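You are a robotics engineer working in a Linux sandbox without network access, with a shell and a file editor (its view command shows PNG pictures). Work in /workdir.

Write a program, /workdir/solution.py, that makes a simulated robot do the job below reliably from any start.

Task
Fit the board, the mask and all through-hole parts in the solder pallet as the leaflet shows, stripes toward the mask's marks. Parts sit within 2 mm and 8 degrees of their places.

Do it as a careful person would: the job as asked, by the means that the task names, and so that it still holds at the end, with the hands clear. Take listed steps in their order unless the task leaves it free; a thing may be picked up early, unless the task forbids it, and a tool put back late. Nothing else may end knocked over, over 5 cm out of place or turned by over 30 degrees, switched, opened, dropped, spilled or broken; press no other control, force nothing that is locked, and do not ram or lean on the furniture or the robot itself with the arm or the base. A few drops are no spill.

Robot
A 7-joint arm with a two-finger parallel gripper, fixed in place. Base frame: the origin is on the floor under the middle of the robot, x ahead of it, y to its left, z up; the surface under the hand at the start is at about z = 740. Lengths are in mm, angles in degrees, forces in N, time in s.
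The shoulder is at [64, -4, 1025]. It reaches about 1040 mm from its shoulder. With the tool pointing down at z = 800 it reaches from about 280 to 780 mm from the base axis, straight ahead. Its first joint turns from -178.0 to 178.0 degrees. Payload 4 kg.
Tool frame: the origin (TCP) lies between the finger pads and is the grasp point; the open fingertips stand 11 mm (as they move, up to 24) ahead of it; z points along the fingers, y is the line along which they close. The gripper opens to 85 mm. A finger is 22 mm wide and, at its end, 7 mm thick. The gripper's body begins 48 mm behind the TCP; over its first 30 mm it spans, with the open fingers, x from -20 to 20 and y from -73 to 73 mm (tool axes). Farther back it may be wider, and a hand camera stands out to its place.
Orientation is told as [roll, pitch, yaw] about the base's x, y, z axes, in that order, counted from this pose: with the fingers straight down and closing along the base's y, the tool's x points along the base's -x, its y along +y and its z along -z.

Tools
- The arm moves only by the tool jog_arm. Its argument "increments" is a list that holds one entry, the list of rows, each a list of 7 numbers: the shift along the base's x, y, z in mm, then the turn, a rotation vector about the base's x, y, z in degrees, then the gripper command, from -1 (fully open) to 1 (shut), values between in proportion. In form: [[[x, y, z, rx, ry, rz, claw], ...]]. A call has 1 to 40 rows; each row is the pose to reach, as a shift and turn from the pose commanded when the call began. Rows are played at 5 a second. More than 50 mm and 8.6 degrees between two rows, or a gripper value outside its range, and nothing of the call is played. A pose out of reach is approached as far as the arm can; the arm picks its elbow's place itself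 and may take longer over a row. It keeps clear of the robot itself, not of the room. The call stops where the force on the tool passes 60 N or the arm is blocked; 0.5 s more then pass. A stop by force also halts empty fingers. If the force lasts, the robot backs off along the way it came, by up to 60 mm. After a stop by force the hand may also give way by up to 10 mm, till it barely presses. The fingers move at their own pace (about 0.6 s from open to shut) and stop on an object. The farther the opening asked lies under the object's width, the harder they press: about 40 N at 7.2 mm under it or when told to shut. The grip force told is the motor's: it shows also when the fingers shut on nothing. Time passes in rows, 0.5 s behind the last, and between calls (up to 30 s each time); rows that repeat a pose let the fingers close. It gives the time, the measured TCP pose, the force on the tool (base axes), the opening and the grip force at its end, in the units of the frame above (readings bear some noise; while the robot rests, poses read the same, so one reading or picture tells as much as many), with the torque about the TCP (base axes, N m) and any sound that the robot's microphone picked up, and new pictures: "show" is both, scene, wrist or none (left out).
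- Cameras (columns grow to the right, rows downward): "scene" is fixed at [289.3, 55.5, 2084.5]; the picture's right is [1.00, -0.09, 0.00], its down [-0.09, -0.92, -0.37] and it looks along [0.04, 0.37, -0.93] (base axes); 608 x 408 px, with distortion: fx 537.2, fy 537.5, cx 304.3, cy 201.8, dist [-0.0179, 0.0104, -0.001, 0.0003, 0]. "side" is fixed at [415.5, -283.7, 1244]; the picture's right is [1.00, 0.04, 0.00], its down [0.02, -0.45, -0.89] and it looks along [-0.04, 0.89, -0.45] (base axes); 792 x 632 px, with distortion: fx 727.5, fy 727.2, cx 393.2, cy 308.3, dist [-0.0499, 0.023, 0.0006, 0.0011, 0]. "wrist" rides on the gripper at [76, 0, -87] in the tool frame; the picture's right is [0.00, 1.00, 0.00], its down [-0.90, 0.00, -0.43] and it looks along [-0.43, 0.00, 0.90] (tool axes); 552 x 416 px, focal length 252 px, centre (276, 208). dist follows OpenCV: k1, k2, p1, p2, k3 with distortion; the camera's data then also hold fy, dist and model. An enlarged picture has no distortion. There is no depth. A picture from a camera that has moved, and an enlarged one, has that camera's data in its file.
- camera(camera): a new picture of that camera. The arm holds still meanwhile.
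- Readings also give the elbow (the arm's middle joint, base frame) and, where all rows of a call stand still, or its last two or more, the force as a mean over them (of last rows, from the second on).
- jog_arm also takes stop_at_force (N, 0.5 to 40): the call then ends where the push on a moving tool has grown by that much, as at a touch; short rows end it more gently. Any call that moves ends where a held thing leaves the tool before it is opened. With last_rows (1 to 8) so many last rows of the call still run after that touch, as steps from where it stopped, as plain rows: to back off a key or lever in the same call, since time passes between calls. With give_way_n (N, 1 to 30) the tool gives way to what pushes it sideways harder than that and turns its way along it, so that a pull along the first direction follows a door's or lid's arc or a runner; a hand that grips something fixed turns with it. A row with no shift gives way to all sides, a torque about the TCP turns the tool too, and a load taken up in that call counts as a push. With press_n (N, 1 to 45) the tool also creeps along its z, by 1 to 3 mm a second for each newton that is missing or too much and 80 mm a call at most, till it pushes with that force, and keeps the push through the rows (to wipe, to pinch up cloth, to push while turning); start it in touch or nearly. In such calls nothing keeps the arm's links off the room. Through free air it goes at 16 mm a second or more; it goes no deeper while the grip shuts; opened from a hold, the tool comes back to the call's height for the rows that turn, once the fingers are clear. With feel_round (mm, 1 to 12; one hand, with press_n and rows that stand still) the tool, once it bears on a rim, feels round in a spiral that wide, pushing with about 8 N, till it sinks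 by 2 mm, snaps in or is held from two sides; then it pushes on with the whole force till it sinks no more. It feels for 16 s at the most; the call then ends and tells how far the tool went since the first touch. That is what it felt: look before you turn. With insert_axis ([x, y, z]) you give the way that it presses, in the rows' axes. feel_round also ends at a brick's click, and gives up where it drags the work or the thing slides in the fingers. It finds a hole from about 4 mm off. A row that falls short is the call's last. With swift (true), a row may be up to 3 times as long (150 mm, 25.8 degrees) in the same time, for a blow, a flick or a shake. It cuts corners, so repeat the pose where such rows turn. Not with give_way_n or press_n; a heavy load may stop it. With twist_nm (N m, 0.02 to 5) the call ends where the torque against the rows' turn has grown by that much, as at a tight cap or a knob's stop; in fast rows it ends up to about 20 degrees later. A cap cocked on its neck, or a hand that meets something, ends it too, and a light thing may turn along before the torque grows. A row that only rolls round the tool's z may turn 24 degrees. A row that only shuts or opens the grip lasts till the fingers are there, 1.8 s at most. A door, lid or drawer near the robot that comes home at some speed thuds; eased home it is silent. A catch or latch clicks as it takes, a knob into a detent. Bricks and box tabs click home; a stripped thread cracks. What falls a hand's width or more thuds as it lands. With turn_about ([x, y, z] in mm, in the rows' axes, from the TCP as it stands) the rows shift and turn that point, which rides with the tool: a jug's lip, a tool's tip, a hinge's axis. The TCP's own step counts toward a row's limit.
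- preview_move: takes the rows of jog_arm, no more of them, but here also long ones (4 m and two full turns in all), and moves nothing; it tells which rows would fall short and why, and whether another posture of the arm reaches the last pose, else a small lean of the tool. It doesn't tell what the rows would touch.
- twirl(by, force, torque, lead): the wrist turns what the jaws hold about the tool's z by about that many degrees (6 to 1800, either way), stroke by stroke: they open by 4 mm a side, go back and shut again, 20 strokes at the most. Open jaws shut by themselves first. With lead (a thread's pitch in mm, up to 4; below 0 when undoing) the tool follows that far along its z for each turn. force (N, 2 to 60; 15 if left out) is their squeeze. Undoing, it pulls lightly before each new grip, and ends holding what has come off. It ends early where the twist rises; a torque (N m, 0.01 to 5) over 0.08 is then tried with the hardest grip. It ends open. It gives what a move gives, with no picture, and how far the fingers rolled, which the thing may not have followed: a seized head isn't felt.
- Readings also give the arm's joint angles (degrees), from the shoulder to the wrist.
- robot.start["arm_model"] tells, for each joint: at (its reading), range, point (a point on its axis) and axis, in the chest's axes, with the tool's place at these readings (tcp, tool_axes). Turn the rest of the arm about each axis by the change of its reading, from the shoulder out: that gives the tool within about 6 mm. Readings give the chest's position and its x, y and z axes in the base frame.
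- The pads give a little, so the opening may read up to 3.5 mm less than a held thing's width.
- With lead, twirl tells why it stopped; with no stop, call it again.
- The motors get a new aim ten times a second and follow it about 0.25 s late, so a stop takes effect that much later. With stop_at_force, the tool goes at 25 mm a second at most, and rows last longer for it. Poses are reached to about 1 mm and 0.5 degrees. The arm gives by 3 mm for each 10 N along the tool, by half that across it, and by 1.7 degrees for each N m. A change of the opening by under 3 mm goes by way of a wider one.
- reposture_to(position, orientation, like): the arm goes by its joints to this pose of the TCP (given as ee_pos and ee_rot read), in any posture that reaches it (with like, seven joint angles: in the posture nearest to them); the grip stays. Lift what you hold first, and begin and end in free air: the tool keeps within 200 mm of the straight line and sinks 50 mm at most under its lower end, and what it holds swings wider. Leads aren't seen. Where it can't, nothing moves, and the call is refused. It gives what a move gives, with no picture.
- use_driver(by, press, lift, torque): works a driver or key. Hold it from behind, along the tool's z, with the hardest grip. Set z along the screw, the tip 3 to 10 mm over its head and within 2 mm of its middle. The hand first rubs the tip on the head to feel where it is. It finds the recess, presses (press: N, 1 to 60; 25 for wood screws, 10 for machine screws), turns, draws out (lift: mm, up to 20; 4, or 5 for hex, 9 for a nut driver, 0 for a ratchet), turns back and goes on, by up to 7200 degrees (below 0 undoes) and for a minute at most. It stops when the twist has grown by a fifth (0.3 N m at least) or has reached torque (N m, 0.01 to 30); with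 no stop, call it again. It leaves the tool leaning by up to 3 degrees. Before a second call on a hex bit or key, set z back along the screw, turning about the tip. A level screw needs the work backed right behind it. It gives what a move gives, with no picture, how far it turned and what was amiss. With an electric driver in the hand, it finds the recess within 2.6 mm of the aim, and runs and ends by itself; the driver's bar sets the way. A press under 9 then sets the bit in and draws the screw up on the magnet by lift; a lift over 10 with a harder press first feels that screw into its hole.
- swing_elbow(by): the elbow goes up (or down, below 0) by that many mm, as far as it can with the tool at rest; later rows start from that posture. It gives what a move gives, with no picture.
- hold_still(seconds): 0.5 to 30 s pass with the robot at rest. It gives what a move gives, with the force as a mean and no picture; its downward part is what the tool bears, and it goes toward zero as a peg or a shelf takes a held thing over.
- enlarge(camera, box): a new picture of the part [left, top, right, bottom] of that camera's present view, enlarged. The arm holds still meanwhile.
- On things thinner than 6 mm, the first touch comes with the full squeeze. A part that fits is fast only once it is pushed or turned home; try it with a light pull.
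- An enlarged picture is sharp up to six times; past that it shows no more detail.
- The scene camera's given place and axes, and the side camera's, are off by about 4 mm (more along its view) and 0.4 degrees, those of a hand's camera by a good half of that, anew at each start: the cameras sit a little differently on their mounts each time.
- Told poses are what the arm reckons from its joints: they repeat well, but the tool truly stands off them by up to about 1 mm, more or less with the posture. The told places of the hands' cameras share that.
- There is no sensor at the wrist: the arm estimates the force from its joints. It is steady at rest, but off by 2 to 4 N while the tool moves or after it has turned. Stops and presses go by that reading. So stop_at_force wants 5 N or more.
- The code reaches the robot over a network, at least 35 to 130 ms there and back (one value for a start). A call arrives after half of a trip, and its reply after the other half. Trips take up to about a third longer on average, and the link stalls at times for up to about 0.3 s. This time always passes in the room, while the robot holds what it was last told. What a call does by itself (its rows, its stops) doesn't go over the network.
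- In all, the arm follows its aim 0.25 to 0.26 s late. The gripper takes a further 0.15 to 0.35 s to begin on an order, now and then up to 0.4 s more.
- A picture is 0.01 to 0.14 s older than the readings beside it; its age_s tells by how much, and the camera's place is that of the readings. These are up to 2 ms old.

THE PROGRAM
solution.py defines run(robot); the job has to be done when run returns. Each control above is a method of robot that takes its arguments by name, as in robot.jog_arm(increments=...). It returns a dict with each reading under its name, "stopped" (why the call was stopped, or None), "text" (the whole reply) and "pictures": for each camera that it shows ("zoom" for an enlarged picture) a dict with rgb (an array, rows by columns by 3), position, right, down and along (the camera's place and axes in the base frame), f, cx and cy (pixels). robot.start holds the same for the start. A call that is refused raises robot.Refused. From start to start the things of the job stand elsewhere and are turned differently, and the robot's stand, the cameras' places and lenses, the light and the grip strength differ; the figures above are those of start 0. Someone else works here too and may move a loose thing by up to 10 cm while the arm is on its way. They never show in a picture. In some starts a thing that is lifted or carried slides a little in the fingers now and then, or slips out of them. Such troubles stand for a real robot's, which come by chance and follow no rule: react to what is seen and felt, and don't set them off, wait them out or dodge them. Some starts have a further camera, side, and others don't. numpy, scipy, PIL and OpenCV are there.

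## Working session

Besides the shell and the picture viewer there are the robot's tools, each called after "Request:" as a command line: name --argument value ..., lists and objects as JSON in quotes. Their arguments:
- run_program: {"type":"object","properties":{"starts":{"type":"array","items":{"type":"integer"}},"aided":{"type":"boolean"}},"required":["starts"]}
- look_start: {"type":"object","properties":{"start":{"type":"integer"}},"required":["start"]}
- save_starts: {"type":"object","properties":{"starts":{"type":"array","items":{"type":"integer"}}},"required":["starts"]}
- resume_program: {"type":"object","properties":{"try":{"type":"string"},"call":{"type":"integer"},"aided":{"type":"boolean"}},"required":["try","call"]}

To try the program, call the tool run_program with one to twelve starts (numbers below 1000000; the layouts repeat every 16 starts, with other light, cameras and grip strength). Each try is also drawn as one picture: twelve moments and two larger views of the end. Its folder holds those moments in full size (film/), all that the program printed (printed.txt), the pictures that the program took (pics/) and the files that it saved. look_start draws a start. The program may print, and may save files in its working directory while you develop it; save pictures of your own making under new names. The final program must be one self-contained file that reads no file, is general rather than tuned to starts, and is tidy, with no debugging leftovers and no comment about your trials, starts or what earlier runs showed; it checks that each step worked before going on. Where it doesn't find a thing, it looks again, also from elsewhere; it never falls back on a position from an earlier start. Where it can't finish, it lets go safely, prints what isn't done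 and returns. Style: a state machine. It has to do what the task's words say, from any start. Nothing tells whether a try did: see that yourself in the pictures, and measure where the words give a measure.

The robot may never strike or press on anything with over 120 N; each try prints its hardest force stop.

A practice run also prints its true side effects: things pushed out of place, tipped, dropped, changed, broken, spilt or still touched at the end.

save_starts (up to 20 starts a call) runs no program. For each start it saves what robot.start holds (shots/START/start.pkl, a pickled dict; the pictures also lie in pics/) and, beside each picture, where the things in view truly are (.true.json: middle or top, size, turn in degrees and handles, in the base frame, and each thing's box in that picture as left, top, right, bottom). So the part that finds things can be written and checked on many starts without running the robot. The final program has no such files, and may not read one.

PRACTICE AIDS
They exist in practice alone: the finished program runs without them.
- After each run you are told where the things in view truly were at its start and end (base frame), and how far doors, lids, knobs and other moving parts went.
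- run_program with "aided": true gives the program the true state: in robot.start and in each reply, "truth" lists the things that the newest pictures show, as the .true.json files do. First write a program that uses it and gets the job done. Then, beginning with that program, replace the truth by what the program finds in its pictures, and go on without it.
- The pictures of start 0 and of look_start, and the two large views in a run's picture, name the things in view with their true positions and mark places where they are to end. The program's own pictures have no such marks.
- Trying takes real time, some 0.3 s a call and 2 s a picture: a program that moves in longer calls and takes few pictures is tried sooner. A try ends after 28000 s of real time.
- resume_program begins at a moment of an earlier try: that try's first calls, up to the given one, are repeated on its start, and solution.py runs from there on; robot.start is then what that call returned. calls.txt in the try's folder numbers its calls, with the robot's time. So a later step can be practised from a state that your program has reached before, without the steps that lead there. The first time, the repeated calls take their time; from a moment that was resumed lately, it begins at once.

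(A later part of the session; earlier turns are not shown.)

```bash
cd /workdir && cat src/c_vision.py src/d_arm.py
```

```text
# ---------------------------------------------------------------- pictures


def toned(rgb):
    """Colours on a scale where brightness and colour cast come down to an offset."""
    return np.log(np.asarray(rgb, np.float32) + 30)


def vivid(tones):
    """Tones in which the hue counts for more than the brightness."""
    return tones - 0.65 * tones.mean(-1, keepdims=True)


def camera_pose(picture):
    m = np.eye(4)
    axes = np.array([picture[k] for k in ("right", "down", "along")], float).T
    m[:3, :3] = Rotation.from_matrix(axes).as_matrix()
    m[:3, 3] = picture["position"]
    return m


def lookup(image, pixels):
    flat = pixels.reshape(-1, 2).astype(np.float32)
    grid = np.pad(flat, ((0, -len(flat) % 512), (0, 0))).reshape(-1, 512, 2)
    values = cv2.remap(image, grid, None, cv2.INTER_LINEAR, borderMode=cv2.BORDER_REPLICATE)
    return values.reshape(grid.size // 2, -1)[:len(flat)].reshape(pixels.shape[:-1] + (-1,))


class View:
    """A picture with its camera's pose and the things, as (shape, pose), that may hide others."""

    def __init__(self, picture, camera, screens=()):
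        self.camera, self.screens = camera, list(screens)
        self.eye = camera[:3, 3]
        self.focal = np.array([picture["f"], picture.get("fy", picture["f"])], float)
        self.centre = np.array([picture["cx"], picture["cy"]]) - 0.5
        smooth = cv2.GaussianBlur(np.asarray(picture["rgb"], np.float32), (0, 0), 0.8)
        self.tone = toned(smooth)
        self.limits = np.array(self.tone.shape[1::-1])
        self.slopes = [cv2.Scharr(smooth, -1, *order, scale=1 / 32) for order in ((1, 0), (0, 1))]
        self.faint = max(0.6, 2.5 * float(np.median(norm(self.slopes[0][::3, ::3]))))

    def project(self, points):
        seen = (points - self.eye) @ self.camera[:3, :3]
        return self.centre + self.focal * seen[..., :2] / np.maximum(seen[..., 2:], 1)

    def scale(self, point):
        """Pixels per mm at this point."""
        return self.focal[0] / max((point - self.eye) @ self.camera[:3, 2], 20)

    def shows(self, points, others=()):
        pixels = self.project(points)
        shown = ((pixels > 2) & (pixels < self.limits - 3)).all(-1)
        for shape, at in [*self.screens, *others]:
            back = inverse(at)
            shown[shown] = ~shape.hides(apply(back, points[shown]), apply(back, self.eye), 0.4)
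        return shown

    def colours(self, points):
        return lookup(self.tone, self.project(points))

    def contour(self, shape, at, others=()):
        """The shape's visible edge points in its own frame, their picture normals and weights."""
        edges = shape.edges
        points, tangents, outward, (half, radius, crease) = edges[:, :3], edges[:, 3:6], edges[:, 6:9], edges[:, 9:].T
        eye = apply(inverse(at), self.eye)
        ray = unit(eye - points)
        side = np.cross(tangents, ray)
        angle = np.arccos(np.clip(dot(ray, outward) / np.maximum(norm(side), 1e-6), -1, 1))
        rim = abs(angle - np.pi / 2) < half
        weights = np.where(rim, 1, np.where(angle + half < np.radians(80), crease, 0)) * (norm(side) > 0.25)
        side = unit(side) * np.sign(dot(side, outward))[:, None]
        points = points + radius[:, None] * np.where(rim[:, None], side, outward)
        keep = np.flatnonzero(weights > 0)
        keep = keep[~shape.hides(points[keep], eye, -0.7)]
        keep = keep[self.shows(apply(at, points[keep]), others)]
        points, tangents = points[keep], tangents[keep]
        run = unit(self.project(apply(at, points + 0.1 * tangents)) - self.project(apply(at, points)))
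        return points, run[:, ::-1] * (-1, 1), weights[keep]

    def contrast(self, pixels, normals):
        """How fast the colour changes across and along edges that have these normals."""
        gx, gy = (lookup(slope, pixels) for slope in self.slopes)
        nx, ny = normals[..., :1].astype(np.float32), normals[..., 1:].astype(np.float32)
        return norm(gx * nx + gy * ny), norm(gy * nx - gx * ny)

    def nearest_edges(self, pixels, normals, reach):
        """The offset to the likeliest edge along each normal, and how well that edge shows."""
        steps = spread(max(reach, 2.5), 0.5)
        across, along = self.contrast(pixels[:, None] + steps[:, None] * normals[:, None], normals[:, None])
        before, here, after = across[:, :-2], across[:, 1:-1], across[:, 2:]
        peak = (here >= before) & (here > after) & (here > 2 * along[:, 1:-1]) & (here > self.faint)
        merit = peak * np.sqrt(here) * np.exp(-1.5 * (steps[1:-1] / steps[-1]) ** 2)
        rows, best = np.arange(len(pixels)), merit.argmax(1) + 1
        a, b, c = (across[rows, np.clip(best + k, 0, len(steps) - 1)] for k in (-2, 0, 2))
        fine = np.clip(0.5 * (a - c) / np.minimum(a - 2 * b + c, -1e-6), -0.5, 0.5)
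        return steps[best] + fine, (merit.max(1) > 0) * b / (b + 1.5 * self.faint)

    def surface(self, shape, at, others=()):
        """The colours seen at the shape's visible spots, and those expected there."""
        points, normals = shape.spots[:, :3], shape.spots[:, 3:6]
        eye = apply(inverse(at), self.eye)
        keep = np.flatnonzero(dot(unit(eye - points), normals) > 0.3)
        keep = keep[~shape.hides(points[keep], eye, -0.7)]
        keep = keep[self.shows(apply(at, points[keep]), others)]
        if not len(keep):
            return np.zeros((2, 0, 3))
        return self.colours(apply(at, points[keep])), toned(shape.spots[keep, 6:])

    def likeness(self, shape, at, others=()):
        """How well the colours seen on the shape agree with its own, up to 1."""
        seen, expected = self.surface(shape, at, others)
        return (1 / (1 + (norm(vivid(seen - expected)) / 0.45) ** 4)).sum() / (len(seen) + 1)


def match_plate(view, shape, around, half, yaws, pixel):
    """Searches a square of the bench for a flat thing; gives its pose and the match, up to 1."""
    template = vivid(toned(shape.top_view(pixel)))
    rows, columns = template.shape[:2]
    xs = spread(half + columns // 2 * pixel, pixel)
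    ys = spread(half + rows // 2 * pixel, pixel)
    radius = np.hypot(xs[-1], ys[-1])
    span = spread(radius, pixel / 2)
    ground = lattice(span, span, [shape.size[2]]) + around
    plan = vivid(view.colours(ground)).reshape(len(span), len(span), 3)
    coarse = ground.reshape(len(span), len(span), 3)[::4, ::4]
    shown = view.shows(coarse.reshape(-1, 3)).reshape(coarse.shape[:2])
    if not shown.any():
        return pose(around), 0
    shown = np.kron(shown, np.ones((4, 4), bool))[:len(span), :len(span)]
    plan[~shown] = plan[shown].mean(0)
    plan = cv2.GaussianBlur(plan, (0, 0), 0.8)
    cells = lattice(ys, xs, [0])[:, [1, 0, 2]]
    best = pose(around), -1
    for yaw in yaws:
        where = (apply(pose(turn=yaw * Z), cells)[:, 1::-1] - span[0]) / (pixel / 2)
        image = lookup(plan, where).reshape(len(ys), len(xs), 3)
        _, score, _, (u, v) = cv2.minMaxLoc(cv2.matchTemplate(image, template, cv2.TM_CCOEFF_NORMED))
        if score > best[1]:
            best = pose(around, yaw * Z) @ pose((xs[u + columns // 2], ys[v + rows // 2], 0)), score
    return best


def fit(views, shape, guess, freedom, reaches, others=(), axes=None, prior=None):
    """Draws a shape's edges onto those in the views; gives its pose and the share that matches.

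    freedom holds the likely errors of the prior (the guess, if none is given): three shifts of
    the shape's middle and three turns, along the given axes or those of the base.
    """
    axes = np.eye(3) if axes is None else axes[:3, :3]
    prior = guess if prior is None else prior
    stiffness = np.kron(np.eye(2), axes.T) / np.array(freedom, float)[:, None]
    stiffness = stiffness.T @ stiffness
    at, share = guess, 0
    for reach in reaches:
        middle = apply(at, shape.middle)
        jacobians, offsets, weights, expected, slacks = [], [], [], [], []
        for view in views:
            points, normals, weight = view.contour(shape, at, others)
            if len(points) < 8:
                continue
            points, scale = apply(at, points), view.scale(middle)
            pixels = view.project(points)
            offset, strength = view.nearest_edges(pixels, normals, reach * scale)
            pull = np.stack([dot(view.project(points + 0.01 * e) - pixels, normals) for e in (X, Y, Z)], 1) / 0.01
            jacobians.append(np.hstack([pull, np.radians(np.cross(points - middle, pull))]) / scale)
            offsets.append(offset / scale)
            weights.append(weight * strength)
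            expected.append(weight)
            slacks.append(np.full(len(points), 0.28 + 0.7 / scale))
        if not jacobians:
            return at, 0
        jacobian, offset, weight, expected, slack = map(np.concatenate, (jacobians, offsets, weights, expected, slacks))
        strain = np.r_[middle - apply(prior, shape.middle), turn_of(at @ inverse(prior))]
        step = np.zeros(6)
        for tolerance in np.array([1, 0.7, 0.5, 0.35, 0.3, 0.3]) * reach:
            misfit = (offset - jacobian @ step) / np.maximum(tolerance, 0.6 * slack)
            trust = weight / (1 + misfit ** 2) ** 2 / (1.25 * slack) ** 2
            step = np.linalg.solve((jacobian.T * trust) @ jacobian + stiffness,
                                   (jacobian.T * trust) @ offset - stiffness @ strain)
        at = pose(step[:3]) @ turned(at, step[3:], middle)
        share = expected[(weight > 0) & (abs(offset - jacobian @ step) < slack)].sum() / expected.sum()
    return at, share


def best_poses(views, shape, poses, shifts, others, count):
    """Tries each pose at each shift and gives those whose edges show best."""
    ranked = []
    for at in poses:
        score, expected = np.zeros(len(shifts)), 10
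        for view in views:
            points, normals, weights = view.contour(shape, at, others)
            some = slice(None, None, len(points) // 120 + 1)
            if len(points):
                pixels = view.project(apply(at, points[some]) + shifts[:, None])
                across, along = view.contrast(pixels, normals[some])
                score += np.maximum(across - 1.5 * along, 0) / (across + 3 * view.faint) @ weights[some]
                expected += weights[some].sum()
        ranked.append((score.max() / expected, pose(shifts[score.argmax()]) @ at))
    return [at for _, at in sorted(ranked, key=lambda entry: -entry[0])[:count]]


def can_turned(view, shape, at, others=()):
    """A capacitor's pose, turned about its axis to the stripe on its rim and the cross on its lid."""
    top, angles = shape.size[2] * Z, np.arange(360)
    rim = apply(at, top + (shape.lid + 1) * heading(angles))
    shown = view.shows(rim, others)
    if shown.mean() < 0.7 or unit(view.eye - apply(at, top)) @ at[:3, 2] < 0.2:
        return None
    light = view.colours(rim)[:, 1]
    light = np.where(shown, light - np.median(light[shown]), 0)
    lit = (abs(wrapped(angles[:, None] - angles)) <= 32) @ np.minimum(light, 0.6 * light.max()) / 65
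    if lit.max() < 0.12:
        return None
    turns = angles[lit.argmax()] - 180 + spread(15, 0.5)
    arms = heading(turns[:, None, None] + 90 * np.arange(4)[:, None]) * np.linspace(2, 0.65 * shape.lid, 8)[:, None]
    cross = view.colours(apply(at, top + arms)).mean((1, 2, 3))
    dark = np.maximum((cross.min() + cross.max()) / 2 - cross, 1e-6)
    return at @ pose(turn=np.average(turns, weights=dark) * Z)


def stripe_turned(view, shape, at, others=()):
    """A part's pose, turned to where its stripe shows; None if the stripe doesn't show."""
    if shape.round:
        return can_turned(view, shape, at, others)
    if shape.stripe is None:
        return at
    points, colour = shape.stripe
    flipped = at @ pose(turn=180 * Z)
    shown = view.shows(apply(at, points), others) & view.shows(apply(flipped, points), others)
    if not shown.any() or unit(view.eye - apply(at, points[0])) @ at[:3, 2] < 0.2:
        return None
    seen = (view.colours(apply(at, points[shown])) - view.colours(apply(flipped, points[shown]))).mean(0)
    expected = toned(colour) - toned(shape.colour)
    match = seen @ expected / (expected @ expected)
    return at if match > 0.1 else flipped if match < -0.1 else None


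def mount_error(sights, shape, guess):
    """The wrist camera's error on its mount, from fits, as (view, pose), of one level thing.

    Also gives the thing's pose and by how much the worst view disagrees.
    """
    marks = []
    for view, at in sights:
        points, normals, _ = view.contour(shape, at)
        marks.append((view, points[::4], normals[::4], view.project(apply(at, points[::4]))))

    def unpacked(x):
        return pose(x[:3], x[3:6]), guess @ pose(x[6:9], x[9] * Z), x[10:].reshape(-1, 3)

    def errors(x):
        error, at, play = unpacked(x)
        out = [x[:6] / (3, 3, 6, 0.4, 0.4, 0.4), x[8:9], play.ravel() / 0.3]
        for (view, points, normals, pixels), shift in zip(marks, play):
            seen = view.camera @ inverse(view.camera @ error) @ pose(shift) @ at
            out.append(dot(view.project(apply(seen, points)) - pixels, normals))
        return np.concatenate(out)

    error, at, play = unpacked(least_squares(errors, np.zeros(10 + 3 * len(marks)), method="lm").x)
    return error, at, norm(play).max()


# ---------------------------------------------------------------- the arm

SHOULDER = np.array([60.0, 0, 1025])
UPPER_ARM, FOREARM, WRIST = 421.0, 314.0, 310.0
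BENCH_HEIGHT = 740.0
CLEAR = BENCH_HEIGHT + 56


class Slipped(Exception):
    """The held thing has left the fingers."""


class Blocked(Exception):
    """The arm did not get where it was sent."""


def wrist_from_shoulder(tool):
    return tool[:3, 3] - WRIST * tool[:3, 2] - SHOULDER


def stretch(tool):
    return norm(wrist_from_shoulder(tool))


def wrist_turn(tool):
    """Roughly the last joint's angle; it is 0 with the camera on the side away from the robot."""
    return wrapped(yaw_of(tool @ DOWN) - bearing(wrist_from_shoulder(tool)) + 180)


def wrist_bend(tool):
    """How far the tool is bent down from the forearm's line; near 0 the wrist may flip over."""
    wrist, span = wrist_from_shoulder(tool), stretch(tool)
    fold = np.arccos(np.clip((span ** 2 + FOREARM ** 2 - UPPER_ARM ** 2) / (2 * span * FOREARM), -1, 1))
    dip = np.arctan2(-tool[2, 2], tool[:3, 2] @ heading(bearing(wrist)))
    return np.degrees(dip - fold + np.arcsin(wrist[2] / span))


def tool_pose(place, twist, lean):
    return pose(place, lean) @ pose(turn=twist * Z) @ DOWN


def twist_and_lean(tool):
    twist = yaw_of(tool @ DOWN)
    return twist, turn_of(tool @ DOWN @ pose(turn=-twist * Z))


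class Arm:
    """Moves the tool to poses in the base frame, works the fingers and takes pictures."""

    def __init__(self, robot):
        self.robot = robot
        self.read(robot.start)
        self.aim, self.free_moves = self.tool, 1
        self.opening = OPEN
        self.load = None
        self.lens = robot.start["pictures"]["wrist"]
        self.mount = inverse(self.tool) @ camera_pose(self.lens)
        self.mount_error = np.eye(4)

    def read(self, reply):
        turn = Rotation.from_euler("xyz", reply["ee_rot"], degrees=True).as_rotvec(degrees=True)
        self.tool = pose(reply["ee_pos"], turn) @ DOWN
        self.width, self.force = reply["width"], np.array(reply["force"], float)
        self.joints = reply["joint angles"]

    def play(self, poses, guard=None):
        """Sends the tool through the poses; tells whether that went without a stop."""
        options = {"stop_at_force": guard} if guard else {}
        claw = np.clip(1 - 2 * self.opening / OPEN, -1, 1)
        for first in range(0, len(poses), 22):
            batch = poses[first:first + 22]
            rows = [np.r_[(p - self.aim)[:3, 3], turn_of(p @ inverse(self.aim)), claw].tolist() for p in batch]
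            reply = self.robot.jog_arm(increments=[rows], **options)
            self.read(reply)
            self.aim = batch[-1]
            distance, angle = apart(self.aim, self.tool)
            stopped = reply["stopped"] or distance > 7 or angle > 3
            if stopped:
                self.aim, self.free_moves = self.tool, 0
            if self.load is not None and self.width < 4:
                raise Slipped
            if stopped:
                return False
        return True

    def settle(self):
        """Draws the reckoned aim toward the reading; the two agree on average in free air."""
        self.free_moves = min(self.free_moves + 1, 5)
        self.aim = between(self.aim, self.tool, 1 / self.free_moves)

    def slide(self, target, step=20, guard=None):
        """Goes straight to the pose; tells whether that went without a stop."""
        distance, angle = apart(self.aim, target)
        n = int(max(distance / step, angle / 6)) + 1
        return self.play([between(self.aim, target, min(i / n, 1)) for i in range(1, n + 3)], guard)

    def lower(self, target, step=5, guard=14):
        """Goes straight to the pose until something resists; tells whether it got there."""
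        idle = self.force
        for _ in range(3):
            if self.slide(target, step, guard):
                return True
            if norm(self.force - idle) > guard / 2:
                break
        return False

    def feel_in(self):
        """Presses lightly downward and feels round until the held thing sinks."""
        self.read(self.robot.jog_arm(increments=[[[0, 0, 0, 0, 0, 0, 1]] * 2],
                                     press_n=10, feel_round=2.5, insert_axis=[0, 0, -1]))
        self.aim, self.free_moves = self.tool, 0

    def cleared(self, tool):
        """The pose, raised as far as hand and load need to pass over everything on the bench."""
        points = hand_skin(20) if self.load is None else np.vstack([hand_skin(20), self.load])
        return raised(tool, max(0, CLEAR - apply(tool, points)[:, 2].min()))

    def travel(self, target):
        """Goes up, across and down to the pose, the way round that the last joint allows."""
        if abs(self.joints[4]) > 100 or abs(self.joints[2]) > 80:
            self.unwind()
        start, end = self.cleared(self.aim), self.cleared(target)
        (twist, lean), (last_twist, last_lean) = twist_and_lean(start), twist_and_lean(end)
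        sweep = wrapped(bearing(wrist_from_shoulder(end)) - bearing(wrist_from_shoulder(start)))
        turn = wrist_turn(end) - self.joints[6] + sweep
        turn += wrapped(last_twist - twist - turn)
        step = 45 if self.load is None else 30
        n = int(1.5 * max(apart(start, end)[0] / step, np.hypot(turn, norm(last_lean - lean)) / 7.5)) + 1
        poses = self.plumb(self.aim, start)
        for part in np.arange(1, n + 1) / n:
            part = part * part * (3 - 2 * part)
            place = (start + part * (end - start))[:3, 3]
            poses.append(self.cleared(tool_pose(place, twist + part * turn, lean + part * (last_lean - lean))))
        if not self.play(poses + self.plumb(end, target) + [target] * 3):
            raise Blocked
        self.settle()

    @staticmethod
    def plumb(a, b):
        n = int(np.ceil(apart(a, b)[0] / 15))
        return [between(a, b, (i + 1) / n) for i in range(n)]

    def withdraw(self):
        """Lifts the empty hand over everything; the fingers then open wide with the next move."""
        if apart(self.cleared(self.aim), self.aim)[0] > 3:
            self.slide(self.cleared(self.aim), 8)
        self.opening = OPEN

    def unwind(self):
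        """Rises and takes the arm back to its usual posture, with the elbow up."""
        direction = bearing(self.tool[:3, 3] - SHOULDER)
        self.slide(self.cleared(self.aim), 8)
        self.slide(pose(100 * Z - 40 * heading(direction)) @ self.aim)
        place = SHOULDER + 420 * heading(direction)
        self.read(self.robot.reposture_to(position=place.tolist(), orientation=[0, 0, wrapped(direction - 180)],
                                          like=[direction, 18, 0, 90, 0, 72, 0]))
        self.aim, self.free_moves = self.tool, 1

    def park(self, direction):
        """Draws the hand back from the bench; its camera then looks over the bench."""
        self.travel(tool_pose(470 * heading(direction) + (BENCH_HEIGHT + 260) * Z, direction - 50, (0, 0, 0)))

    def set_fingers(self, opening):
        self.opening, self.load = opening, None
        self.play([self.aim] * 4)

    def vantage(self, point, distance, swing=0, lean=20, sideways=0):
        """A pose from which the wrist camera sees the point, leaning outward as suits the arm."""
        out = bearing(point - SHOULDER)
        sight = apply(self.mount, distance * unit(np.array([0, -0.26, 1])))
        for angle in sorted(range(-30, 75, 5), key=lambda angle: abs(angle - lean)):
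            tool = tool_pose(point, out - 180 + swing, angle * heading(out - 90) + sideways * heading(out))
            tool = self.cleared(tool @ pose(-sight))
            if stretch(tool) < 695 and wrist_bend(tool) > 15:
                break
        return tool

    def look(self, point=None, zoom=3):
        """The wrist camera's view, enlarged around the point if one is given."""
        if point is None:
            picture = self.robot.camera(camera="wrist")["pictures"]["wrist"]
        else:
            seen = apply(inverse(self.tool @ self.mount), point)
            size = np.array(self.lens["rgb"].shape[1::-1])
            half = size / zoom / 2
            middle = (self.lens["cx"], self.lens["cy"]) + self.lens["f"] * seen[:2] / seen[2]
            middle = np.clip(middle, half, size - half)
            box = np.r_[middle - half, middle + half].round().astype(int).tolist()
            picture = self.robot.enlarge(camera="wrist", box=box)["pictures"]["zoom"]
        hand = hand_shape(round(self.width + 1))
        return View(picture, camera_pose(picture) @ self.mount_error, [(hand, self.tool)])

    def overview(self):
        rows, columns = self.robot.start["pictures"]["scene"]["rgb"].shape[:2]
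        picture = self.robot.enlarge(camera="scene", box=[0, 0, columns, rows])["pictures"]["zoom"]
        return View(picture, camera_pose(picture))
```

```bash
cd /workdir && cat src/e_grips.py src/f_bench.py
```

```text
# ---------------------------------------------------------------- choosing a grip

LET_GO, ROOM = 4, 2.4


@dataclass
class Grip:
    """The tool's pose in a thing's frame, the width held and the opening to come in with."""
    tool: np.ndarray
    width: int
    opening: int


def clearance(points, obstacles):
    """The smallest gap between these points and the bench or an obstacle, given as (shape, pose)."""
    gap = points[:, 2].min() - BENCH_HEIGHT
    points = points[points[:, 2] < CLEAR + 15]
    for shape, at in obstacles:
        near = points[norm(points - apply(at, shape.middle)) < norm(shape.size) / 2 + 10]
        if len(near):
            gap = min(gap, shape.distance(apply(inverse(at), near)).min())
    return gap


def hand_clearance(tool, openings, obstacles):
    return min(clearance(apply(tool, hand_skin(opening)), obstacles) for opening in openings)


def letting_go(tool, width, obstacles):
    """The gap left when the fingers open, and the pose for that: a little toward the freer side."""
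    options = []
    for side in (0, -1, 1):
        shifted = tool @ pose(side * Y)
        options.append((min(hand_clearance(shifted, [width + LET_GO], obstacles), ROOM), shifted))
        if options[0][0] > 1:
            break
    return max(options, key=lambda option: round(option[0], 1))


def awkwardness(tool):
    """A cost for leaning, twisting and stretching the arm; endless where the pose won't do."""
    lean, turn, span = tilt_of(tool @ DOWN), abs(wrist_turn(tool)), max(stretch(tool), stretch(raised(tool, 55)))
    if lean > 68 or turn > 140 or not 390 < span < 722:
        return np.inf
    strains = lean / 120, turn / 500, max(span - 670, 0) / 100, max(15 - wrist_bend(tool), 0) / 70
    return lean / 1000 + norm(strains) ** 2


def possible_grips(shape, at, goal, sunk):
    """Grips, as (merit, tool pose, width), that suit the arm at both of the thing's poses."""
    middle, half, is_round = shape.handle
    core = lattice(*[np.linspace(-0.95, 0.95, n) for n in (7, 7, 21)]) * half * (Z if is_round else 1)
    places = lattice(spread(8, 4), [0], spread(14, 1))
    first = bearing(at[2]) + 90 if is_round and 5 < tilt_of(at) < 175 else 0
    found = []
    for closing in first + np.arange(0, 360, 30 if is_round else 90):
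        across = heading(closing)
        if max(abs(across @ at[2, :3]), abs(across @ goal[2, :3])) > 0.5:
            continue
        width = round(2 * (half[0] if is_round else abs(across @ half)))
        for pitch in range(-180, 180, 5):
            frame = pose(middle, (closing - 90) * Z) @ pose(turn=pitch * Y) @ DOWN
            back = pose(-fingertip(width) * Z)
            if (at @ frame)[2, 2] > -0.3:
                continue
            cost = awkwardness(at @ frame @ back) + awkwardness(goal @ frame @ back)
            if cost == np.inf:
                continue
            cost += abs(middle @ heading(closing + 90)) / 100
            inside = core @ frame[:3, :3] - places[:, None]
            held = ((abs(inside[..., 0]) < 10.5) & (inside[..., 2] < -0.5)).mean(1)
            merit = -0.12 / np.clip(held, 0.01, 0.65) - cost - abs(places[:, 0]) / 150
            tips = apply(frame, places[:, None] + (11 * X, -11 * X))
            usable = held > 0.15
            for m, floor in ((at, 0), (goal, sunk)):
                usable &= apply(m, tips)[..., 2].min(1) > apply(m, shape.edges[:, :3])[:, 2].min() + floor + 1.2
            found += [(merit[i], frame @ pose(places[i]) @ back, width) for i in np.flatnonzero(usable)]
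    return sorted(found, key=lambda entry: -entry[0])


def choose_grip(shape, at, goal, sunk, obstacles):
    """The best grip to take a thing to its goal, where it lies sunk by so much; None if none will do."""
    best, best_merit = None, -np.inf
    for merit, tool, width in possible_grips(shape, at, goal, sunk):
        if merit <= best_merit:
            break
        gap = letting_go(goal @ tool, width, obstacles)[0]
        if gap < -0.6 or shape.distance(apply(tool, hand_skin(width + LET_GO))).min() < 1.4:
            continue
        for play in (6, 4, 3, 2):
            room = min(hand_clearance(at @ tool, [width, width + 2 * play], obstacles), ROOM)
            total = merit - 0.12 * (2 * ROOM - room - gap) - 0.005 * (6 - play) ** 2
            if room > 0.5 and total > best_merit:
                best, best_merit = Grip(tool, width, width + 2 * play), total
            if room == ROOM:
                break
    return best


# ---------------------------------------------------------------- where the things are

FLAT, LOOSE, PINCHED = (3, 3, 0.1, 0.03, 0.03, 3), (3, 3, 3, 2, 2, 3), (3, 1, 3, 0.5, 5, 0.5)
COARSE, FINE = (5, 3, 2, 1.3, 0.9, 0.7), (1.8, 1.2, 0.8, 0.6)
MATCH = 0.5


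@dataclass(eq=False)
class Thing:
    """seat is its place in the pallet's frame, slot that in the tray's, at its last known pose."""
    name: str
    shape: Shape
    seat: np.ndarray = None
    slot: np.ndarray = None
    at: np.ndarray = None
    fitted: bool = False
    in_tray: bool = False

    @property
    def middle(self):
        return apply(self.at, self.shape.middle)

    @property
    def is_part(self):
        return self.slot is not None


def farthest_shift(shape, a, b):
    corners = shape.middle + lattice(*[(-0.5, 0.5)] * 3) * shape.size
    return norm(apply(a, corners) - apply(b, corners)).max()


class Bench:
    """Finds the things and keeps track of them."""

    def __init__(self, arm):
        self.arm = arm
        floor = PALLET_TOP + BOARD_TOP
        self.pallet = Thing("pallet", PLATES["pallet"], np.eye(4), fitted=True)
        self.board = Thing("board", PLATES["board"], pose(PALLET_TOP * Z))
        self.mask = Thing("mask", PLATES["mask"], pose(floor * Z))
        self.tray = Thing("tray", PLATES["tray"])
        self.parts = [Thing(kind, PARTS[kind], pose((*window, floor)), pose((*slot, TRAY_TOP)), in_tray=True)
                      for kind, slot, window in LEAFLET]
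        self.plates = [self.pallet, self.board, self.mask, self.tray]
        self.things = self.plates + self.parts

    def besides(self, *left_out):
        return [(t.shape, t.at) for t in self.things if t.at is not None and t not in left_out]

    def note(self, plate, at):
        """Takes a plate's new pose, and with it that of all that sits with it."""
        move = np.eye(4) if plate.at is None else at @ inverse(plate.at)
        for thing in self.things:
            if plate.fitted and thing.fitted and thing is not plate:
                thing.at = move @ thing.at
            if plate is self.tray and thing.in_tray:
                thing.at = at @ thing.slot
        plate.at = at

    def spot(self, plate, view):
        around = np.r_[self.centre_of(view), BENCH_HEIGHT]
        at, score = match_plate(view, plate.shape, around, 650, range(0, 360, 8), 8)
        return at if score > 0.55 else None

    @staticmethod
    def centre_of(view):
        along = view.camera[:3, 2]
        return (view.eye + along * (BENCH_HEIGHT - view.eye[2]) / along[2])[:2]

    def sightings(self, plate):
        """Rough poses of a plate: the last one known, then those seen with the arm in other places."""
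        if plate.at is not None:
            yield plate.at
        for direction in (None, 15, 80, 50):
            if direction is not None:
                self.arm.park(direction)
            for look in (self.arm.overview, self.arm.look):
                at = self.spot(plate, look())
                if at is not None:
                    yield at

    def view_of(self, at, distance=235):
        swing = wrapped(yaw_of(at) + 90 - bearing(at[:3, 3] - SHOULDER), 180)
        self.arm.travel(self.arm.vantage(at[:3, 3], distance, swing))
        return self.arm.look()

    def recognise(self, plate, view, rough, flips=(0, 180), left_out=None):
        """A plate's pose within a hand's width of a rough one, or None."""
        others = self.besides(plate, left_out)
        options = []
        for flip in flips:
            at, score = match_plate(view, plate.shape, rough[:3, 3], 130, yaw_of(rough) + flip + spread(45, 5), 4)
            at, score = match_plate(view, plate.shape, at[:3, 3], 10, yaw_of(at) + spread(4, 1), 2)
            shifts = lattice(spread(9, 1.5), spread(9, 1.5), spread(15, 2.5)) @ (X, Y, unit(view.eye - at[:3, 3]))
            poses = [at @ pose(turn=yaw * Z) for yaw in spread(3, 0.75)]
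            at = best_poses([view], plate.shape, poses, shifts, others, 1)[0]
            at, share = fit([view], plate.shape, at, LOOSE, COARSE[2:], others)
            striped = stripe_turned(view, plate.shape, at, others)
            if striped is None or striped is at:
                options.append((share + score, share, at))
        _, share, at = max(options, key=lambda option: option[0], default=(0, 0, None))
        return at if share > MATCH else None

    def locate_plate(self, plate):
        for rough in self.sightings(plate):
            for _ in range(3):
                view = self.view_of(rough)
                at = self.recognise(plate, view, rough)
                if at is None:
                    break
                if apart(at, rough)[0] < 30:
                    self.note(plate, self.steadied(plate, view, at))
                    return True
                rough = levelled(at, rough[2, 3])
        return False

    def steadied(self, plate, view, at):
        """The pose fitted again as a level one, unless the plate clearly lies aslant."""
        if tilt_of(at) > 1.5:
            return at
        return fit([view], plate.shape, levelled(at), (3, 3, 3, 0.01, 0.01, 3), FINE, self.besides(plate))[0]

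    def calibrate(self):
        """Measures how the wrist camera sits, by looking at the pallet from all round."""
        arm, pallet, sights = self.arm, self.pallet, []
        for swing, lean, sideways in ((0, 0, 0), (100, 0, 0), (40, 20, -25), (-40, 20, 25), (-100, 0, 0)):
            arm.travel(arm.vantage(pallet.middle, 235, swing, lean, sideways))
            view = arm.look()
            at = self.recognise(pallet, view, pallet.at, (0,))
            if at is None or apart(at, pallet.at)[0] > 20:
                return False
            sights.append((view, at))
        error, at, misfit = mount_error(sights, pallet.shape, levelled(pallet.at, BENCH_HEIGHT))
        if misfit > 1.2:
            return False
        arm.mount_error = arm.mount_error @ error
        self.note(pallet, at)
        return True

    def track_pallet(self, view, held=None):
        """Takes the pallet's pose anew from a view and a closer one; tells whether it was seen."""
        guide = self.mask if self.mask.fitted else self.pallet
        others = self.besides(guide, held)
        at, share = fit([view], guide.shape, guide.at, FLAT, COARSE[1:], others)
        if share < MATCH:
            at = self.recognise(guide, view, guide.at, (0,), held)
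            if at is None:
                return False
        close = self.arm.look(at[:3, 3], 2)
        close.screens = view.screens
        at, share = fit([view, close], guide.shape, levelled(at, guide.at[2, 3]), FLAT, FINE, others)
        self.note(guide, levelled(at))
        return share > MATCH

    def confirm(self, thing):
        """Takes the pose of a resting thing anew from where the arm is; tells whether it is still there."""
        shape, others = thing.shape, self.besides(thing)
        view = self.arm.look(thing.middle if thing.is_part else None)
        at, share = fit([view], shape, thing.at, (3, 3, 0.1, 0.1, 0.1, 4), COARSE[1:], others)
        if share < MATCH:
            return False
        striped = stripe_turned(view, shape, at, others)
        thing.at = at if striped is None else striped
        return True

    def in_hand(self, thing, wide, expected):
        """The pose of the held thing, which may have slid between the pads; None if it doesn't show."""
        shape, tool = thing.shape, self.arm.tool
        pivot = apply(expected, shape.handle[0])
        close = self.arm.look(pivot) if thing.is_part else wide
        at, share = fit([close], shape, expected, PINCHED, FINE, axes=tool)
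        shift = apply(at, shape.handle[0]) - pivot
        across = norm(np.cross(shift - tool[:3, 1] * dot(shift, tool[:3, 1]), unit(pivot - close.eye)))
        if share > 0.65 and across < 0.6 and norm(shift) < 2.5 and apart(at, expected)[1] < 1.5:
            if thing.is_part:
                at = fit([close], shape, expected, (0.05, 1, 0.05, 0.3, 0.1, 0.5), FINE, axes=tool)[0]
        else:
            angles = spread(40, 4) if thing.is_part else spread(15, 1)
            poses = [turned(expected, angle * tool[:3, 1], pivot) for angle in angles]
            shifts = lattice(spread(9, 0.9), [0], spread(11, 0.9)) @ tool[:3, :3].T
            fits = [fit([close], shape, start, PINCHED, FINE, axes=tool)
                    for start in [at] + best_poses([wide], shape, poses, shifts, (), 8)]
            at, share = max(fits, key=lambda result: result[1] + close.likeness(shape, result[0])
                            - apart(result[0], expected)[1] / 150)
            if share < MATCH:
                return None
        striped = stripe_turned(close, shape, at)
        return at if striped is None else striped

    def sits(self, part, views):
        """Whether the views show a part down in its window with its stripe the right way."""
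        seat, others = self.mask.at @ inverse(self.mask.seat) @ part.seat, self.besides(part)
        fits = [fit(views, part.shape, raised(seat, lift), (0.1, 0.1, 3, 0.5, 0.5, 3), FINE, others)
                for lift in (0, PIN)]
        at, share = max(fits, key=lambda result: result[1])
        striped = [m for m in (stripe_turned(view, part.shape, at, others) for view in views) if m is not None]
        if share < MATCH or not striped:
            return False
        distance, angle = apart(striped[0], seat)
        return distance < 2 and angle < 8
```

```bash
cd /workdir && cat src/g_job.py src/z_dev.py build.sh ed.py dev.py sh.py lg.sh
```

```text
# ---------------------------------------------------------------- the state machine

ATTEMPTS = 8


class Job:
    """Each state is a method that does one step, checks it and returns the next state."""

    def __init__(self, robot):
        self.robot = robot
        self.arm = Arm(robot)
        self.bench = Bench(self.arm)
        self.steps = [self.bench.board, self.bench.mask, *self.bench.parts]
        self.attempts = dict.fromkeys([None, *self.steps], 0)
        self.thing = self.grip = self.held = None

    def run(self):
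        state = self.survey
        while state:
            try:
                state = state()
            except Slipped:
                state = self.after_slip
            except (Blocked, self.robot.Refused):
                state = self.give_up

    def may_try(self):
        self.attempts[self.thing] += 1
        return self.attempts[self.thing] <= ATTEMPTS

    def goal(self):
        return self.bench.pallet.at @ self.thing.seat

    def hold(self, at):
        self.held = inverse(self.arm.tool) @ at
        self.arm.load = apply(self.held, self.thing.shape.skin(8))

    def tool_for(self, at):
        return at @ inverse(self.held)

    def survey(self):
        view = self.arm.overview()
        for plate in self.bench.plates:
            at = self.bench.spot(plate, view)
            if at is not None:
                self.bench.note(plate, at)
        return self.calibrate

    def calibrate(self):
        bench = self.bench
        if not self.may_try() or not bench.locate_plate(bench.pallet):
            return self.give_up
        if not bench.calibrate():
            return self.calibrate
        return self.choose if bench.locate_plate(bench.tray) else self.give_up

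    def choose(self):
        self.thing = next((t for t in self.steps if not t.fitted and self.attempts[t] < ATTEMPTS), None)
        if self.thing is None:
            return self.inspect
        if not all(plate.fitted for plate in self.steps[:min(2, self.steps.index(self.thing))]):
            return self.give_up
        return self.approach if self.thing.in_tray else self.locate

    def locate(self):
        if self.thing.is_part:
            return self.search
        self.arm.withdraw()
        return self.approach if self.bench.locate_plate(self.thing) else self.search

    def search(self):
        self.attempts[self.thing] = ATTEMPTS
        return self.choose

    def approach(self):
        arm, bench, thing = self.arm, self.bench, self.thing
        if not self.may_try():
            return self.choose
        self.grip = choose_grip(thing.shape, thing.at, self.goal(), MASK_TOP * thing.is_part, bench.besides(thing))
        if self.grip is None:
            return self.locate
        arm.opening = self.grip.opening
        arm.travel(arm.cleared(thing.at @ self.grip.tool))
        return self.grasp if bench.confirm(thing) else self.locate

    def grasp(self):
        arm, thing, grip = self.arm, self.thing, self.grip
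        if not arm.lower(thing.at @ grip.tool) or not self.bench.confirm(thing):
            return self.locate
        distance, angle = apart(arm.tool, thing.at @ grip.tool)
        if distance > 1.5 or angle > 2:
            arm.lower(thing.at @ grip.tool)
        at = thing.at
        arm.set_fingers(0)
        if abs(arm.width - grip.width) > 4:
            arm.set_fingers(grip.opening)
            return self.locate
        self.hold(at)
        thing.in_tray = False
        return self.carry

    def carry(self):
        arm, goal = self.arm, self.goal()
        if not self.thing.is_part:
            goal = pose(-65 * unit(self.tool_for(goal)[:3, 0] * (1, 1, 0))) @ goal
        arm.slide(raised(arm.aim, 8), 4)
        arm.travel(arm.cleared(self.tool_for(goal)))
        return self.align

    def align(self):
        arm, bench, thing = self.arm, self.bench, self.thing
        view = arm.look()
        at = bench.in_hand(thing, view, arm.tool @ self.held)
        if at is None:
            return self.give_up
        self.hold(at)
        view.screens.append((thing.shape, at))
        aimed = self.goal()
        if not bench.track_pallet(view, thing):
            return self.give_up
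        return self.carry if apart(aimed, self.goal())[0] > 8 else self.insert

    def height_left(self):
        return (self.arm.tool @ self.held)[2, 3] - self.goal()[2, 3]

    def insert(self):
        arm, seated = self.arm, self.tool_for(self.goal())
        arm.travel(arm.cleared(seated))
        if arm.lower(raised(seated, 15)):
            arm.lower(raised(seated, -2), 2, 18)
        return self.release if self.height_left() < 1.8 else self.coax

    def coax(self):
        if self.thing.is_part and self.height_left() < MASK_TOP + 2:
            self.arm.feel_in()
        if self.height_left() < 2.3:
            return self.release
        return self.carry if self.may_try() else self.give_up

    def release(self):
        arm, thing = self.arm, self.thing
        width = round(arm.width)
        thing.at = self.goal()
        _, tool = letting_go(arm.tool, width, self.bench.besides(thing))
        arm.slide(arm.tool)
        arm.opening, arm.load = width + LET_GO, None
        arm.play([arm.aim] * 2 + [tool] * 2)
        arm.slide(arm.cleared(raised(tool, 20)), 8)
        return self.verify

    def verify(self):
        arm, bench, thing = self.arm, self.bench, self.thing
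        if thing.is_part:
            view = arm.look()
            thing.fitted = bench.track_pallet(view) and bench.sits(thing, [arm.look(thing.middle)])
        else:
            arm.opening = OPEN
            view = bench.view_of(bench.pallet.at)
            if bench.track_pallet(view):
                at, share = fit([view], thing.shape, self.goal(), LOOSE, COARSE, bench.besides(thing))
                thing.fitted = share > MATCH and farthest_shift(thing.shape, at, self.goal()) < 2.2
        thing.at = self.goal()
        return self.choose

    def after_slip(self):
        self.thing.at = levelled(self.arm.tool @ self.held, BENCH_HEIGHT)
        self.arm.load = None
        self.arm.travel(self.arm.cleared(raised(self.arm.aim, 20)))
        return self.locate

    def inspect(self):
        self.arm.opening = OPEN
        self.bench.view_of(self.bench.pallet.at)
        return self.give_up

    def give_up(self):
        undone = [thing.name for thing in self.steps if not thing.fitted]
        print("Not fitted: " + ", ".join(undone) if undone else "All is fitted.")


def run(robot):
    Job(robot).run()


# ---- development wrapper (not part of the final program)
import pickle as _pk, time as _tm, traceback as _tb
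np.set_printoptions(suppress=True, precision=2, linewidth=200)
_G = dict(n=0, t=0, log=None, rec=[], job=None, fits=[])
def _S(m): return 'None' if m is None else f'{m[:3,3]} {Rotation.from_matrix(m[:3,:3]).as_euler("xyz",degrees=True)}'
def _log(*a): print(f"{_G['n']:3d}", *a, file=_G['log'], flush=True)
def _name(shape): return next((k for k, v in {**PARTS, **PLATES}.items() if v is shape), '?')
def _fmt(r):
    if isinstance(r, np.ndarray) and r.shape == (4, 4): return _S(r)
    if isinstance(r, (tuple, list)): return '(' + ', '.join(_fmt(x) for x in r[:4]) + ')'
    if isinstance(r, float): return f'{r:.2f}'
    if isinstance(r, Grip): return f'Grip {_S(r.tool @ DOWN)} {r.width} {r.opening}'
    if isinstance(r, Shape): return _name(r)
    if isinstance(r, Thing): return r.name
    if callable(r): return r.__name__
    return str(r)[:80]
class _Robot:
    def __init__(s, r): s._r = r; s.start = r.start; s.Refused = r.Refused; s._keep('start', {}, r.start)
    def _keep(s, k, kw, r):
        d = dict(r); d['pictures'] = {c: {a: b for a, b in p.items() if a != 'rgb'} for c, p in (r.get('pictures') or {}).items()}; _G['rec'].append((k, kw, d))
    def __getattr__(s, k):
        def f(**kw):
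            _G['n'] += 1
            try: r = getattr(s._r, k)(**kw)
            except s.Refused as e:
                _G['rec'].append((k, kw, str(e))); _log('  REFUSED', k, e); print('REFUSED', _G['n'], e); raise
            s._keep(k, kw, r)
            if 'ee_pos' in r:
                _G['t'] = r['t']; rows = kw.get('increments', [[[0]*7]])[0]
                _log('     ', k[:3], len(rows), np.round(rows[-1], 1), kw.get('stop_at_force', ''), '->', r['ee_pos'], r['ee_rot'], 'F', r['force'], 'w', r['width'], 'j7', round(r['joint angles'][6]), 't', r['t'], r['stopped'] or '', r.get('sound') or '')
                extra = {a: b for a, b in r.items() if a not in s.start and not a.startswith(('joints allow', 'mean force'))}
                if r['stopped'] or extra: _log('  !!', r['stopped'], extra)
            return r
        return f
def _wrap(owner, name, indent='    '):
    g = owner if isinstance(owner, dict) else None
    f = g[name] if g else getattr(owner, name)
    def w(*a, **k):
        t0 = _tm.process_time(); r = f(*a, **k)
        extra = ''
        if name == 'fit': extra = 'd ' + _S(inverse(a[2]) @ r[0]); _G.get('keep') and _G['fits'].append((_G['n'], a[0], a[1], r[0], r[1], a[5] if len(a) > 5 else ()))
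        if name == 'in_hand' and r is not None:
            T = a[0].arm.tool; c = a[1].shape.handle[0]; extra = f'slid {(apply(r, c) - apply(a[3], c)) @ T[:3, :3]} {turn_of(r @ inverse(a[3])) @ T[:3, :3]}'
        _log(indent, name, *[_fmt(x) for x in a if isinstance(x, (Shape, Thing))], '=', _fmt(r), extra, f'{_tm.process_time() - t0:.1f}s' if _tm.process_time() - t0 > .5 else '')
        return r
    w.__name__ = name
    if g: g[name] = w
    else: setattr(owner, name, w)
def _state(name):
    f = getattr(Job, name)
    def w(self):
        _G['job'] = self
        _log('==', name.upper(), self.thing and f'{self.steps.index(self.thing)} {self.thing.name}', 't', _G['t'])
        _G.setdefault('trail', []).append((name, self.thing and self.steps.index(self.thing), _G['n']))
        if name in _HOOKS: _HOOKS[name](self)
        return f(self)
    w.__name__ = name
    setattr(Job, name, w)
def _pictures(job):
    arm = job.arm; arm.travel(arm.cleared(arm.aim)); arm.opening = OPEN
    for swing, lean, side, d in ((0, 20, 0, 330), (40, 20, -25, 300), (-40, 20, 25, 300), (0, -10, 0, 260)):
        arm.travel(arm.vantage(job.thing.middle, d, swing, lean, side)); arm.look()
    arm.overview()
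_HOOKS = {'search': _pictures} if not hasattr(Bench, 'locate_part') else {}
for _n in ('fit', 'match_plate', 'mount_error', 'choose_grip', 'stripe_turned'): _wrap(globals(), _n)
for _n in 'locate_plate calibrate track_pallet confirm in_hand sits locate_part identify'.split():
    if hasattr(Bench, _n): _wrap(Bench, _n, '  ')
_wrap(Job, 'height_left', '  ')
for _n in 'survey calibrate choose locate search approach grasp carry align insert coax release verify after_slip inspect give_up finish back_off set_down plan'.split():
    if hasattr(Job, _n): _state(_n)
_run = run
def run(robot, log='log.txt'):
    _G['log'] = open(log, 'w'); t0 = _tm.time()
    try: _run(_Robot(robot))
    except Exception:
        print(_tb.format_exc()[-900:]); _log(_tb.format_exc())
    if log == 'log.txt': _pk.dump(_G['rec'], open('rec.pkl', 'wb'))
    by = {}
    for n, i, c in _G['trail']:
        if n != 'choose': by.setdefault(i, []).append(n)
    for i, v in by.items():
        if i is not None and ' '.join(x for x in v if x != 'plan').replace('locate approach', 'approach', int(i < 2)) != 'approach grasp carry align insert release verify': print(i, ' '.join(x[:5] for x in v)[:400])
    print('calls', _G['n'], 't', _G['t'], 'real', round(_tm.time() - t0), 'cpu', round(_tm.process_time()))
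#!/bin/bash
cd /workdir
if [ "$1" = final ]; then cat src/[a-y]_*.py > solution.py; else cat src/[a-z]_*.py > solution.py; fi
python3 -c "import ast;ast.parse(open('solution.py').read())" && python3 -B -c "import solution" && wc -l solution.py
import glob
def F(f): return glob.glob(f'/workdir/src/{f}_*.py')[0]
def sub(f,a,b):
    f=F(f); s=open(f).read(); assert s.count(a)==1,(f,a,s.count(a)); open(f,'w').write(s.replace(a,b))
def cut(f,a,b,new):
    f=F(f); s=open(f).read(); assert s.count(a)==1,(f,a,s.count(a)); i=s.index(a); j=s.index(b,i+1) if b else len(s); open(f,'w').write(s[:i]+new+s[j:])
import glob,pickle,json,sys,time
exec(''.join(open(f).read() for f in sorted(glob.glob('/workdir/src/[a-y]_*.py'))))
np.set_printoptions(suppress=True,linewidth=200,precision=2)
def L(n,d='runs/004_start0'): return pickle.load(open(f'{d}/{n}.pkl','rb'))
HE0=pose([1.75,-1.24,3.61],[.35,.05,0])
def toolof(p): 
    m=np.eye(4); m[:3,:3]=Rotation.from_euler('xyz',p['ee_rot'],degrees=True).as_matrix(); m[:3,3]=p['ee_pos']; return m@DOWN
def V(n,d='runs/004_start0',he=HE0):
    p=L(n,d); v=View(p,camera_pose(p)@he,[(hand_shape(p['width']),toolof(p))]); v.tool=toolof(p); return v
def draw(v,items,others=(),k=2,label=''):
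    im=cv2.resize(np.clip(np.exp(v.tone)-30,0,255).astype(np.uint8)[:,:,::-1],None,fx=k,fy=k,interpolation=cv2.INTER_CUBIC)
    for shape,at in items:
        P,n,w=v.contour(shape,at,others)
        if not len(P): continue
        px=v.project(apply(at,P)); sc=v.scale(at[:3,3]); o,s=v.nearest_edges(px,n,.7*sc)
        for q,oo,ss in zip(px,o,s): cv2.circle(im,tuple((((q+.5)*k-.5)*8).astype(int).tolist()),9,(0,255,0) if ss>0 and abs(oo)<.4*sc else (0,0,255),-1,cv2.LINE_AA,3)
    cv2.putText(im,label,(3,14),0,.5,(255,0,255),1)
    return im
def sheet(ims,nc,out='v/a.png',w=None):
    h0,w0=ims[0].shape[:2]; w=w or w0; ims=[cv2.resize(i,(w,h0*w//w0),interpolation=cv2.INTER_AREA) for i in ims]
    while len(ims)%nc: ims.append(ims[0]*0)
    cv2.imwrite(out,np.vstack([np.hstack(ims[i:i+nc]) for i in range(0,len(ims),nc)]))
def S(m): return f'{m[:3,3]} {Rotation.from_matrix(m[:3,:3]).as_euler("xyz",degrees=True)}'

import os,re
from PIL import Image
class Run:
    def __init__(s,d):
        a=str(d).split('.'); s.d=glob.glob(f'/workdir/runs/{int(a[0]):03d}_start'+(a[1] if a[1:] else '*'))[0]; s.rec=pickle.load(open(s.d+'/rec.pkl','rb')); s.log=open(s.d+'/log.txt').read().split('\n')
        s.he=np.eye(4); files=sorted([f for f in glob.glob(s.d+'/pics/*.png') if not os.path.basename(f).startswith('000_')],key=lambda f:int(os.path.basename(f).split('_')[0])); calls=[n for n,(k,kw,r) in enumerate(s.rec) if n and not isinstance(r,str) and r['pictures']]; assert len(files)==len(calls),(len(files),len(calls)); s.files=dict(zip(calls,files))
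        for l in s.log:
            if 'mount_error' in l: last=s.pose(l)
            if 'calibrate = True' in l: s.he=s.he@last
    @staticmethod
    def pose(l,k=0):
        g=re.findall(r'\[([^\]]*)\]',l); m=np.eye(4); m[:3,3]=[float(x) for x in g[2*k].split()]; m[:3,:3]=Rotation.from_euler('xyz',[float(x) for x in g[2*k+1].split()],degrees=True).as_matrix(); return m
    def reply(s,n):
        r=s.rec[n][2]
        if isinstance(r,str): return r
        r=dict(r); r['pictures']={c:dict(p,rgb=np.array(Image.open(s.files[n] if n else f'{s.d}/pics/000_{c}.png').convert('RGB'))) for c,p in r['pictures'].items()}; return r
    def view(s,n,he=None):
        p=next(iter(s.reply(n)['pictures'].values())); last=next(r for k,kw,r in s.rec[n::-1] if 'ee_pos' in r)
        if s.rec[n][1].get('camera')=='scene': return View(p,camera_pose(p))
        v=View(p,camera_pose(p)@(s.he if he is None else he),[(hand_shape(round(last['width']+1)),toolof(last))]); v.tool=toolof(last); return v
    def fits(s,n):
        out=[]
        for l in s.log:
            m=re.match(r'\s*(\d+)\s+fit (.*?) = ',l)
            if m and int(m[1])==n: out.append(({**PARTS,**PLATES}[m[2]],s.pose(l)))
        return out
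from dev import *
# sh.py ncols width run:n[:fitindex] ...
ims=[];R={}
for a in sys.argv[3:]:
    p=[int(x) if i else x for i,x in enumerate(a.split(':'))]; r=R.setdefault(p[0],None) or Run(p[0]); R[p[0]]=r
    im=draw(r.view(p[1]),[r.fits(p[1])[i] for i in p[2:]],label=a); ims.append(cv2.resize(im,(1104,832)))
sheet(ims,int(sys.argv[1]),w=int(sys.argv[2]))
#!/bin/bash
# lg.sh run.start from to [grep -v pattern]
r=${1%%.*}; s=${1##*.}; [ "$r" = "$1" ] && s='*'
awk -v a=$2 -v b=$3 '$1>=a && $1<=b' /workdir/runs/$(printf %03d $r)_start$s/log.txt | grep -Ev "${4:-match_plate|stripe_turned|  fit |CHOOSE}" | tr -s ' ' | cut -c1-230
```

```bash
cd /workdir && ls runs && ./lg.sh 11.6 135 156 && python3 sh.py 2 800 11.6:145 11.6:147 11.6:149 11.6:152 2>&1 | tail -3
```

```text
002_start0
003_start0
004_start0
005_start0
006_start1
007_start1
008_start1
009_start1
010_start2
010_start3
010_start4
010_start5
011_start2
011_start3
011_start4
011_start5
011_start6
011_start7
012_start10
012_start11
012_start12
012_start13
012_start14
012_start15
012_start8
012_start9
135 track_pallet = True 
136 sits large capacitor = True 
136 == APPROACH 6 purple capacitor t 209.8
136 choose_grip purple capacitor = Grip [ 0. -1.95 36.34] [ 0. 5. -90.] 18 30 
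137 jog 13 [ 136.2 -255.9 -0.7 -2.9 3.9 -13.7 0.3] -> [571.0, 351.2, 821.5] [-0.1, 4.9, -147.7] F [1.8, -0.5, 1.2] w 29.3 j7 5 t 213.4 
138 confirm purple capacitor = True 
138 == GRASP 6 purple capacitor t 213.4
139 jog 9 [ 0.9 -0.9 -34.9 -0. -0. -0.1 0.3] 14 -> [571.9, 350.5, 786.2] [-0.1, 4.9, -148.2] F [-0.1, 2.0, 0.4] w 29.3 j7 5 t 215.8 
140 confirm purple capacitor = True 
141 jog 4 [ 0. 0. 0. 0. -0. 0. 1.] -> [571.9, 350.5, 786.3] [-0.1, 4.9, -148.2] F [-0.1, 1.8, 0.6] w 18.0 j7 5 t 217.6 
141 == CARRY 6 purple capacitor t 217.6
142 jog 5 [ 0. 0. 8. 0. -0. 0. 1.] -> [571.6, 350.3, 794.5] [-0.1, 4.9, -148.2] F [0.3, 0.3, -0.7] w 18.0 j7 5 t 219.1 
143 jog 21 [-174.8 238.8 41.7 0. 0.1 15. 1. ] -> [498.1, 450.7, 835.7] [-0.5, 4.9, -142.1] F [-4.0, 0.5, -0.1] w 0.0 j7 -2 t 221.9 stopped in row 11: the held thing left the tool; the commanded pose is now the measured one 
143 !! stopped in row 11: the held thing left the tool; the commanded pose is now the measured one {'stopped in row 11': 'the held thing left the tool; the commanded pose is now the measured one'}
143 == AFTER_SLIP 6 purple capacitor t 221.9
144 jog 4 [ 0. 0. 20. 0. -0. -0. 1.] -> [501.8, 447.2, 856.7] [-0.2, 5.1, -142.4] F [-0.9, -1.1, -0.7] w 0.0 j7 -2 t 223.2 
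144 == LOCATE 6 purple capacitor t 223.2
144 == SEARCH 6 purple capacitor t 223.2
145 jog 4 [ 0. 0. 0. -0. 0. -0. 1.] -> [501.7, 447.1, 856.4] [-0.2, 5.0, -142.4] F [-0.9, -1.0, -0.9] w 0.0 j7 -2 t 224.5 
146 jog 7 [-60.1 -54.8 46.8 9.8 -11.3 8.1 -1. ] -> [441.3, 392.9, 903.4] [-0.1, 19.9, -133.8] F [-2.2, -0.1, -0.5] w 85.1 j7 7 t 226.5 
148 jog 20 [ 80. 28.6 -39.6 -21.6 1.5 79. -1. ] -> [521.3, 420.7, 864.1] [0.3, 0.0, -54.3] F [-0.6, 0.8, 0.2] w 85.1 j7 77 t 231.1 
150 jog 22 [ -41.5 39.9 -0.1 0.1 0.1 -122.9 -1. ] -> [479.8, 460.9, 863.1] [-0.2, 0.1, -176.8] F [-1.5, -1.5, -1.2] w 85.1 j7 -37 t 236.1 
151 jog 13 [-12.5 12.1 -0. -0. 0. -37.1 -1. ] -> [467.5, 473.1, 863.7] [-0.1, -0.1, 146.1] F [0.7, -0.4, -0.2] w 85.1 j7 -72 t 239.2 
153 == APPROACH 7 purple capacitor t 239.2
153 choose_grip purple capacitor = Grip [ 0. -1.95 36.34] [ 0. 5. -90.] 18 30 
154 jog 17 [ 125.5 -157.6 -42.5 -0.1 -5.3 66.1 0.3] -> [593.0, 316.1, 821.2] [-0.1, 5.0, -147.8] F [0.5, -0.2, -0.6] w 29.7 j7 6 t 243.6 
155 confirm purple capacitor = True 
155 == GRASP 7 purple capacitor t 243.6
156 jog 9 [ 0.9 -1.1 -34.9 -0. -0. -0.3 0.3] 14 -> [593.8, 314.2, 786.0] [-0.1, 5.0, -148.3] F [-1.9, -0.5, -0.4] w 29.7 j7 6 t 246.0 
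  File "/workdir/dev.py", line 42, in view
    p=next(iter(s.reply(n)['pictures'].values())); last=next(r for k,kw,r in s.rec[n::-1] if 'ee_pos' in r)
StopIteration
```

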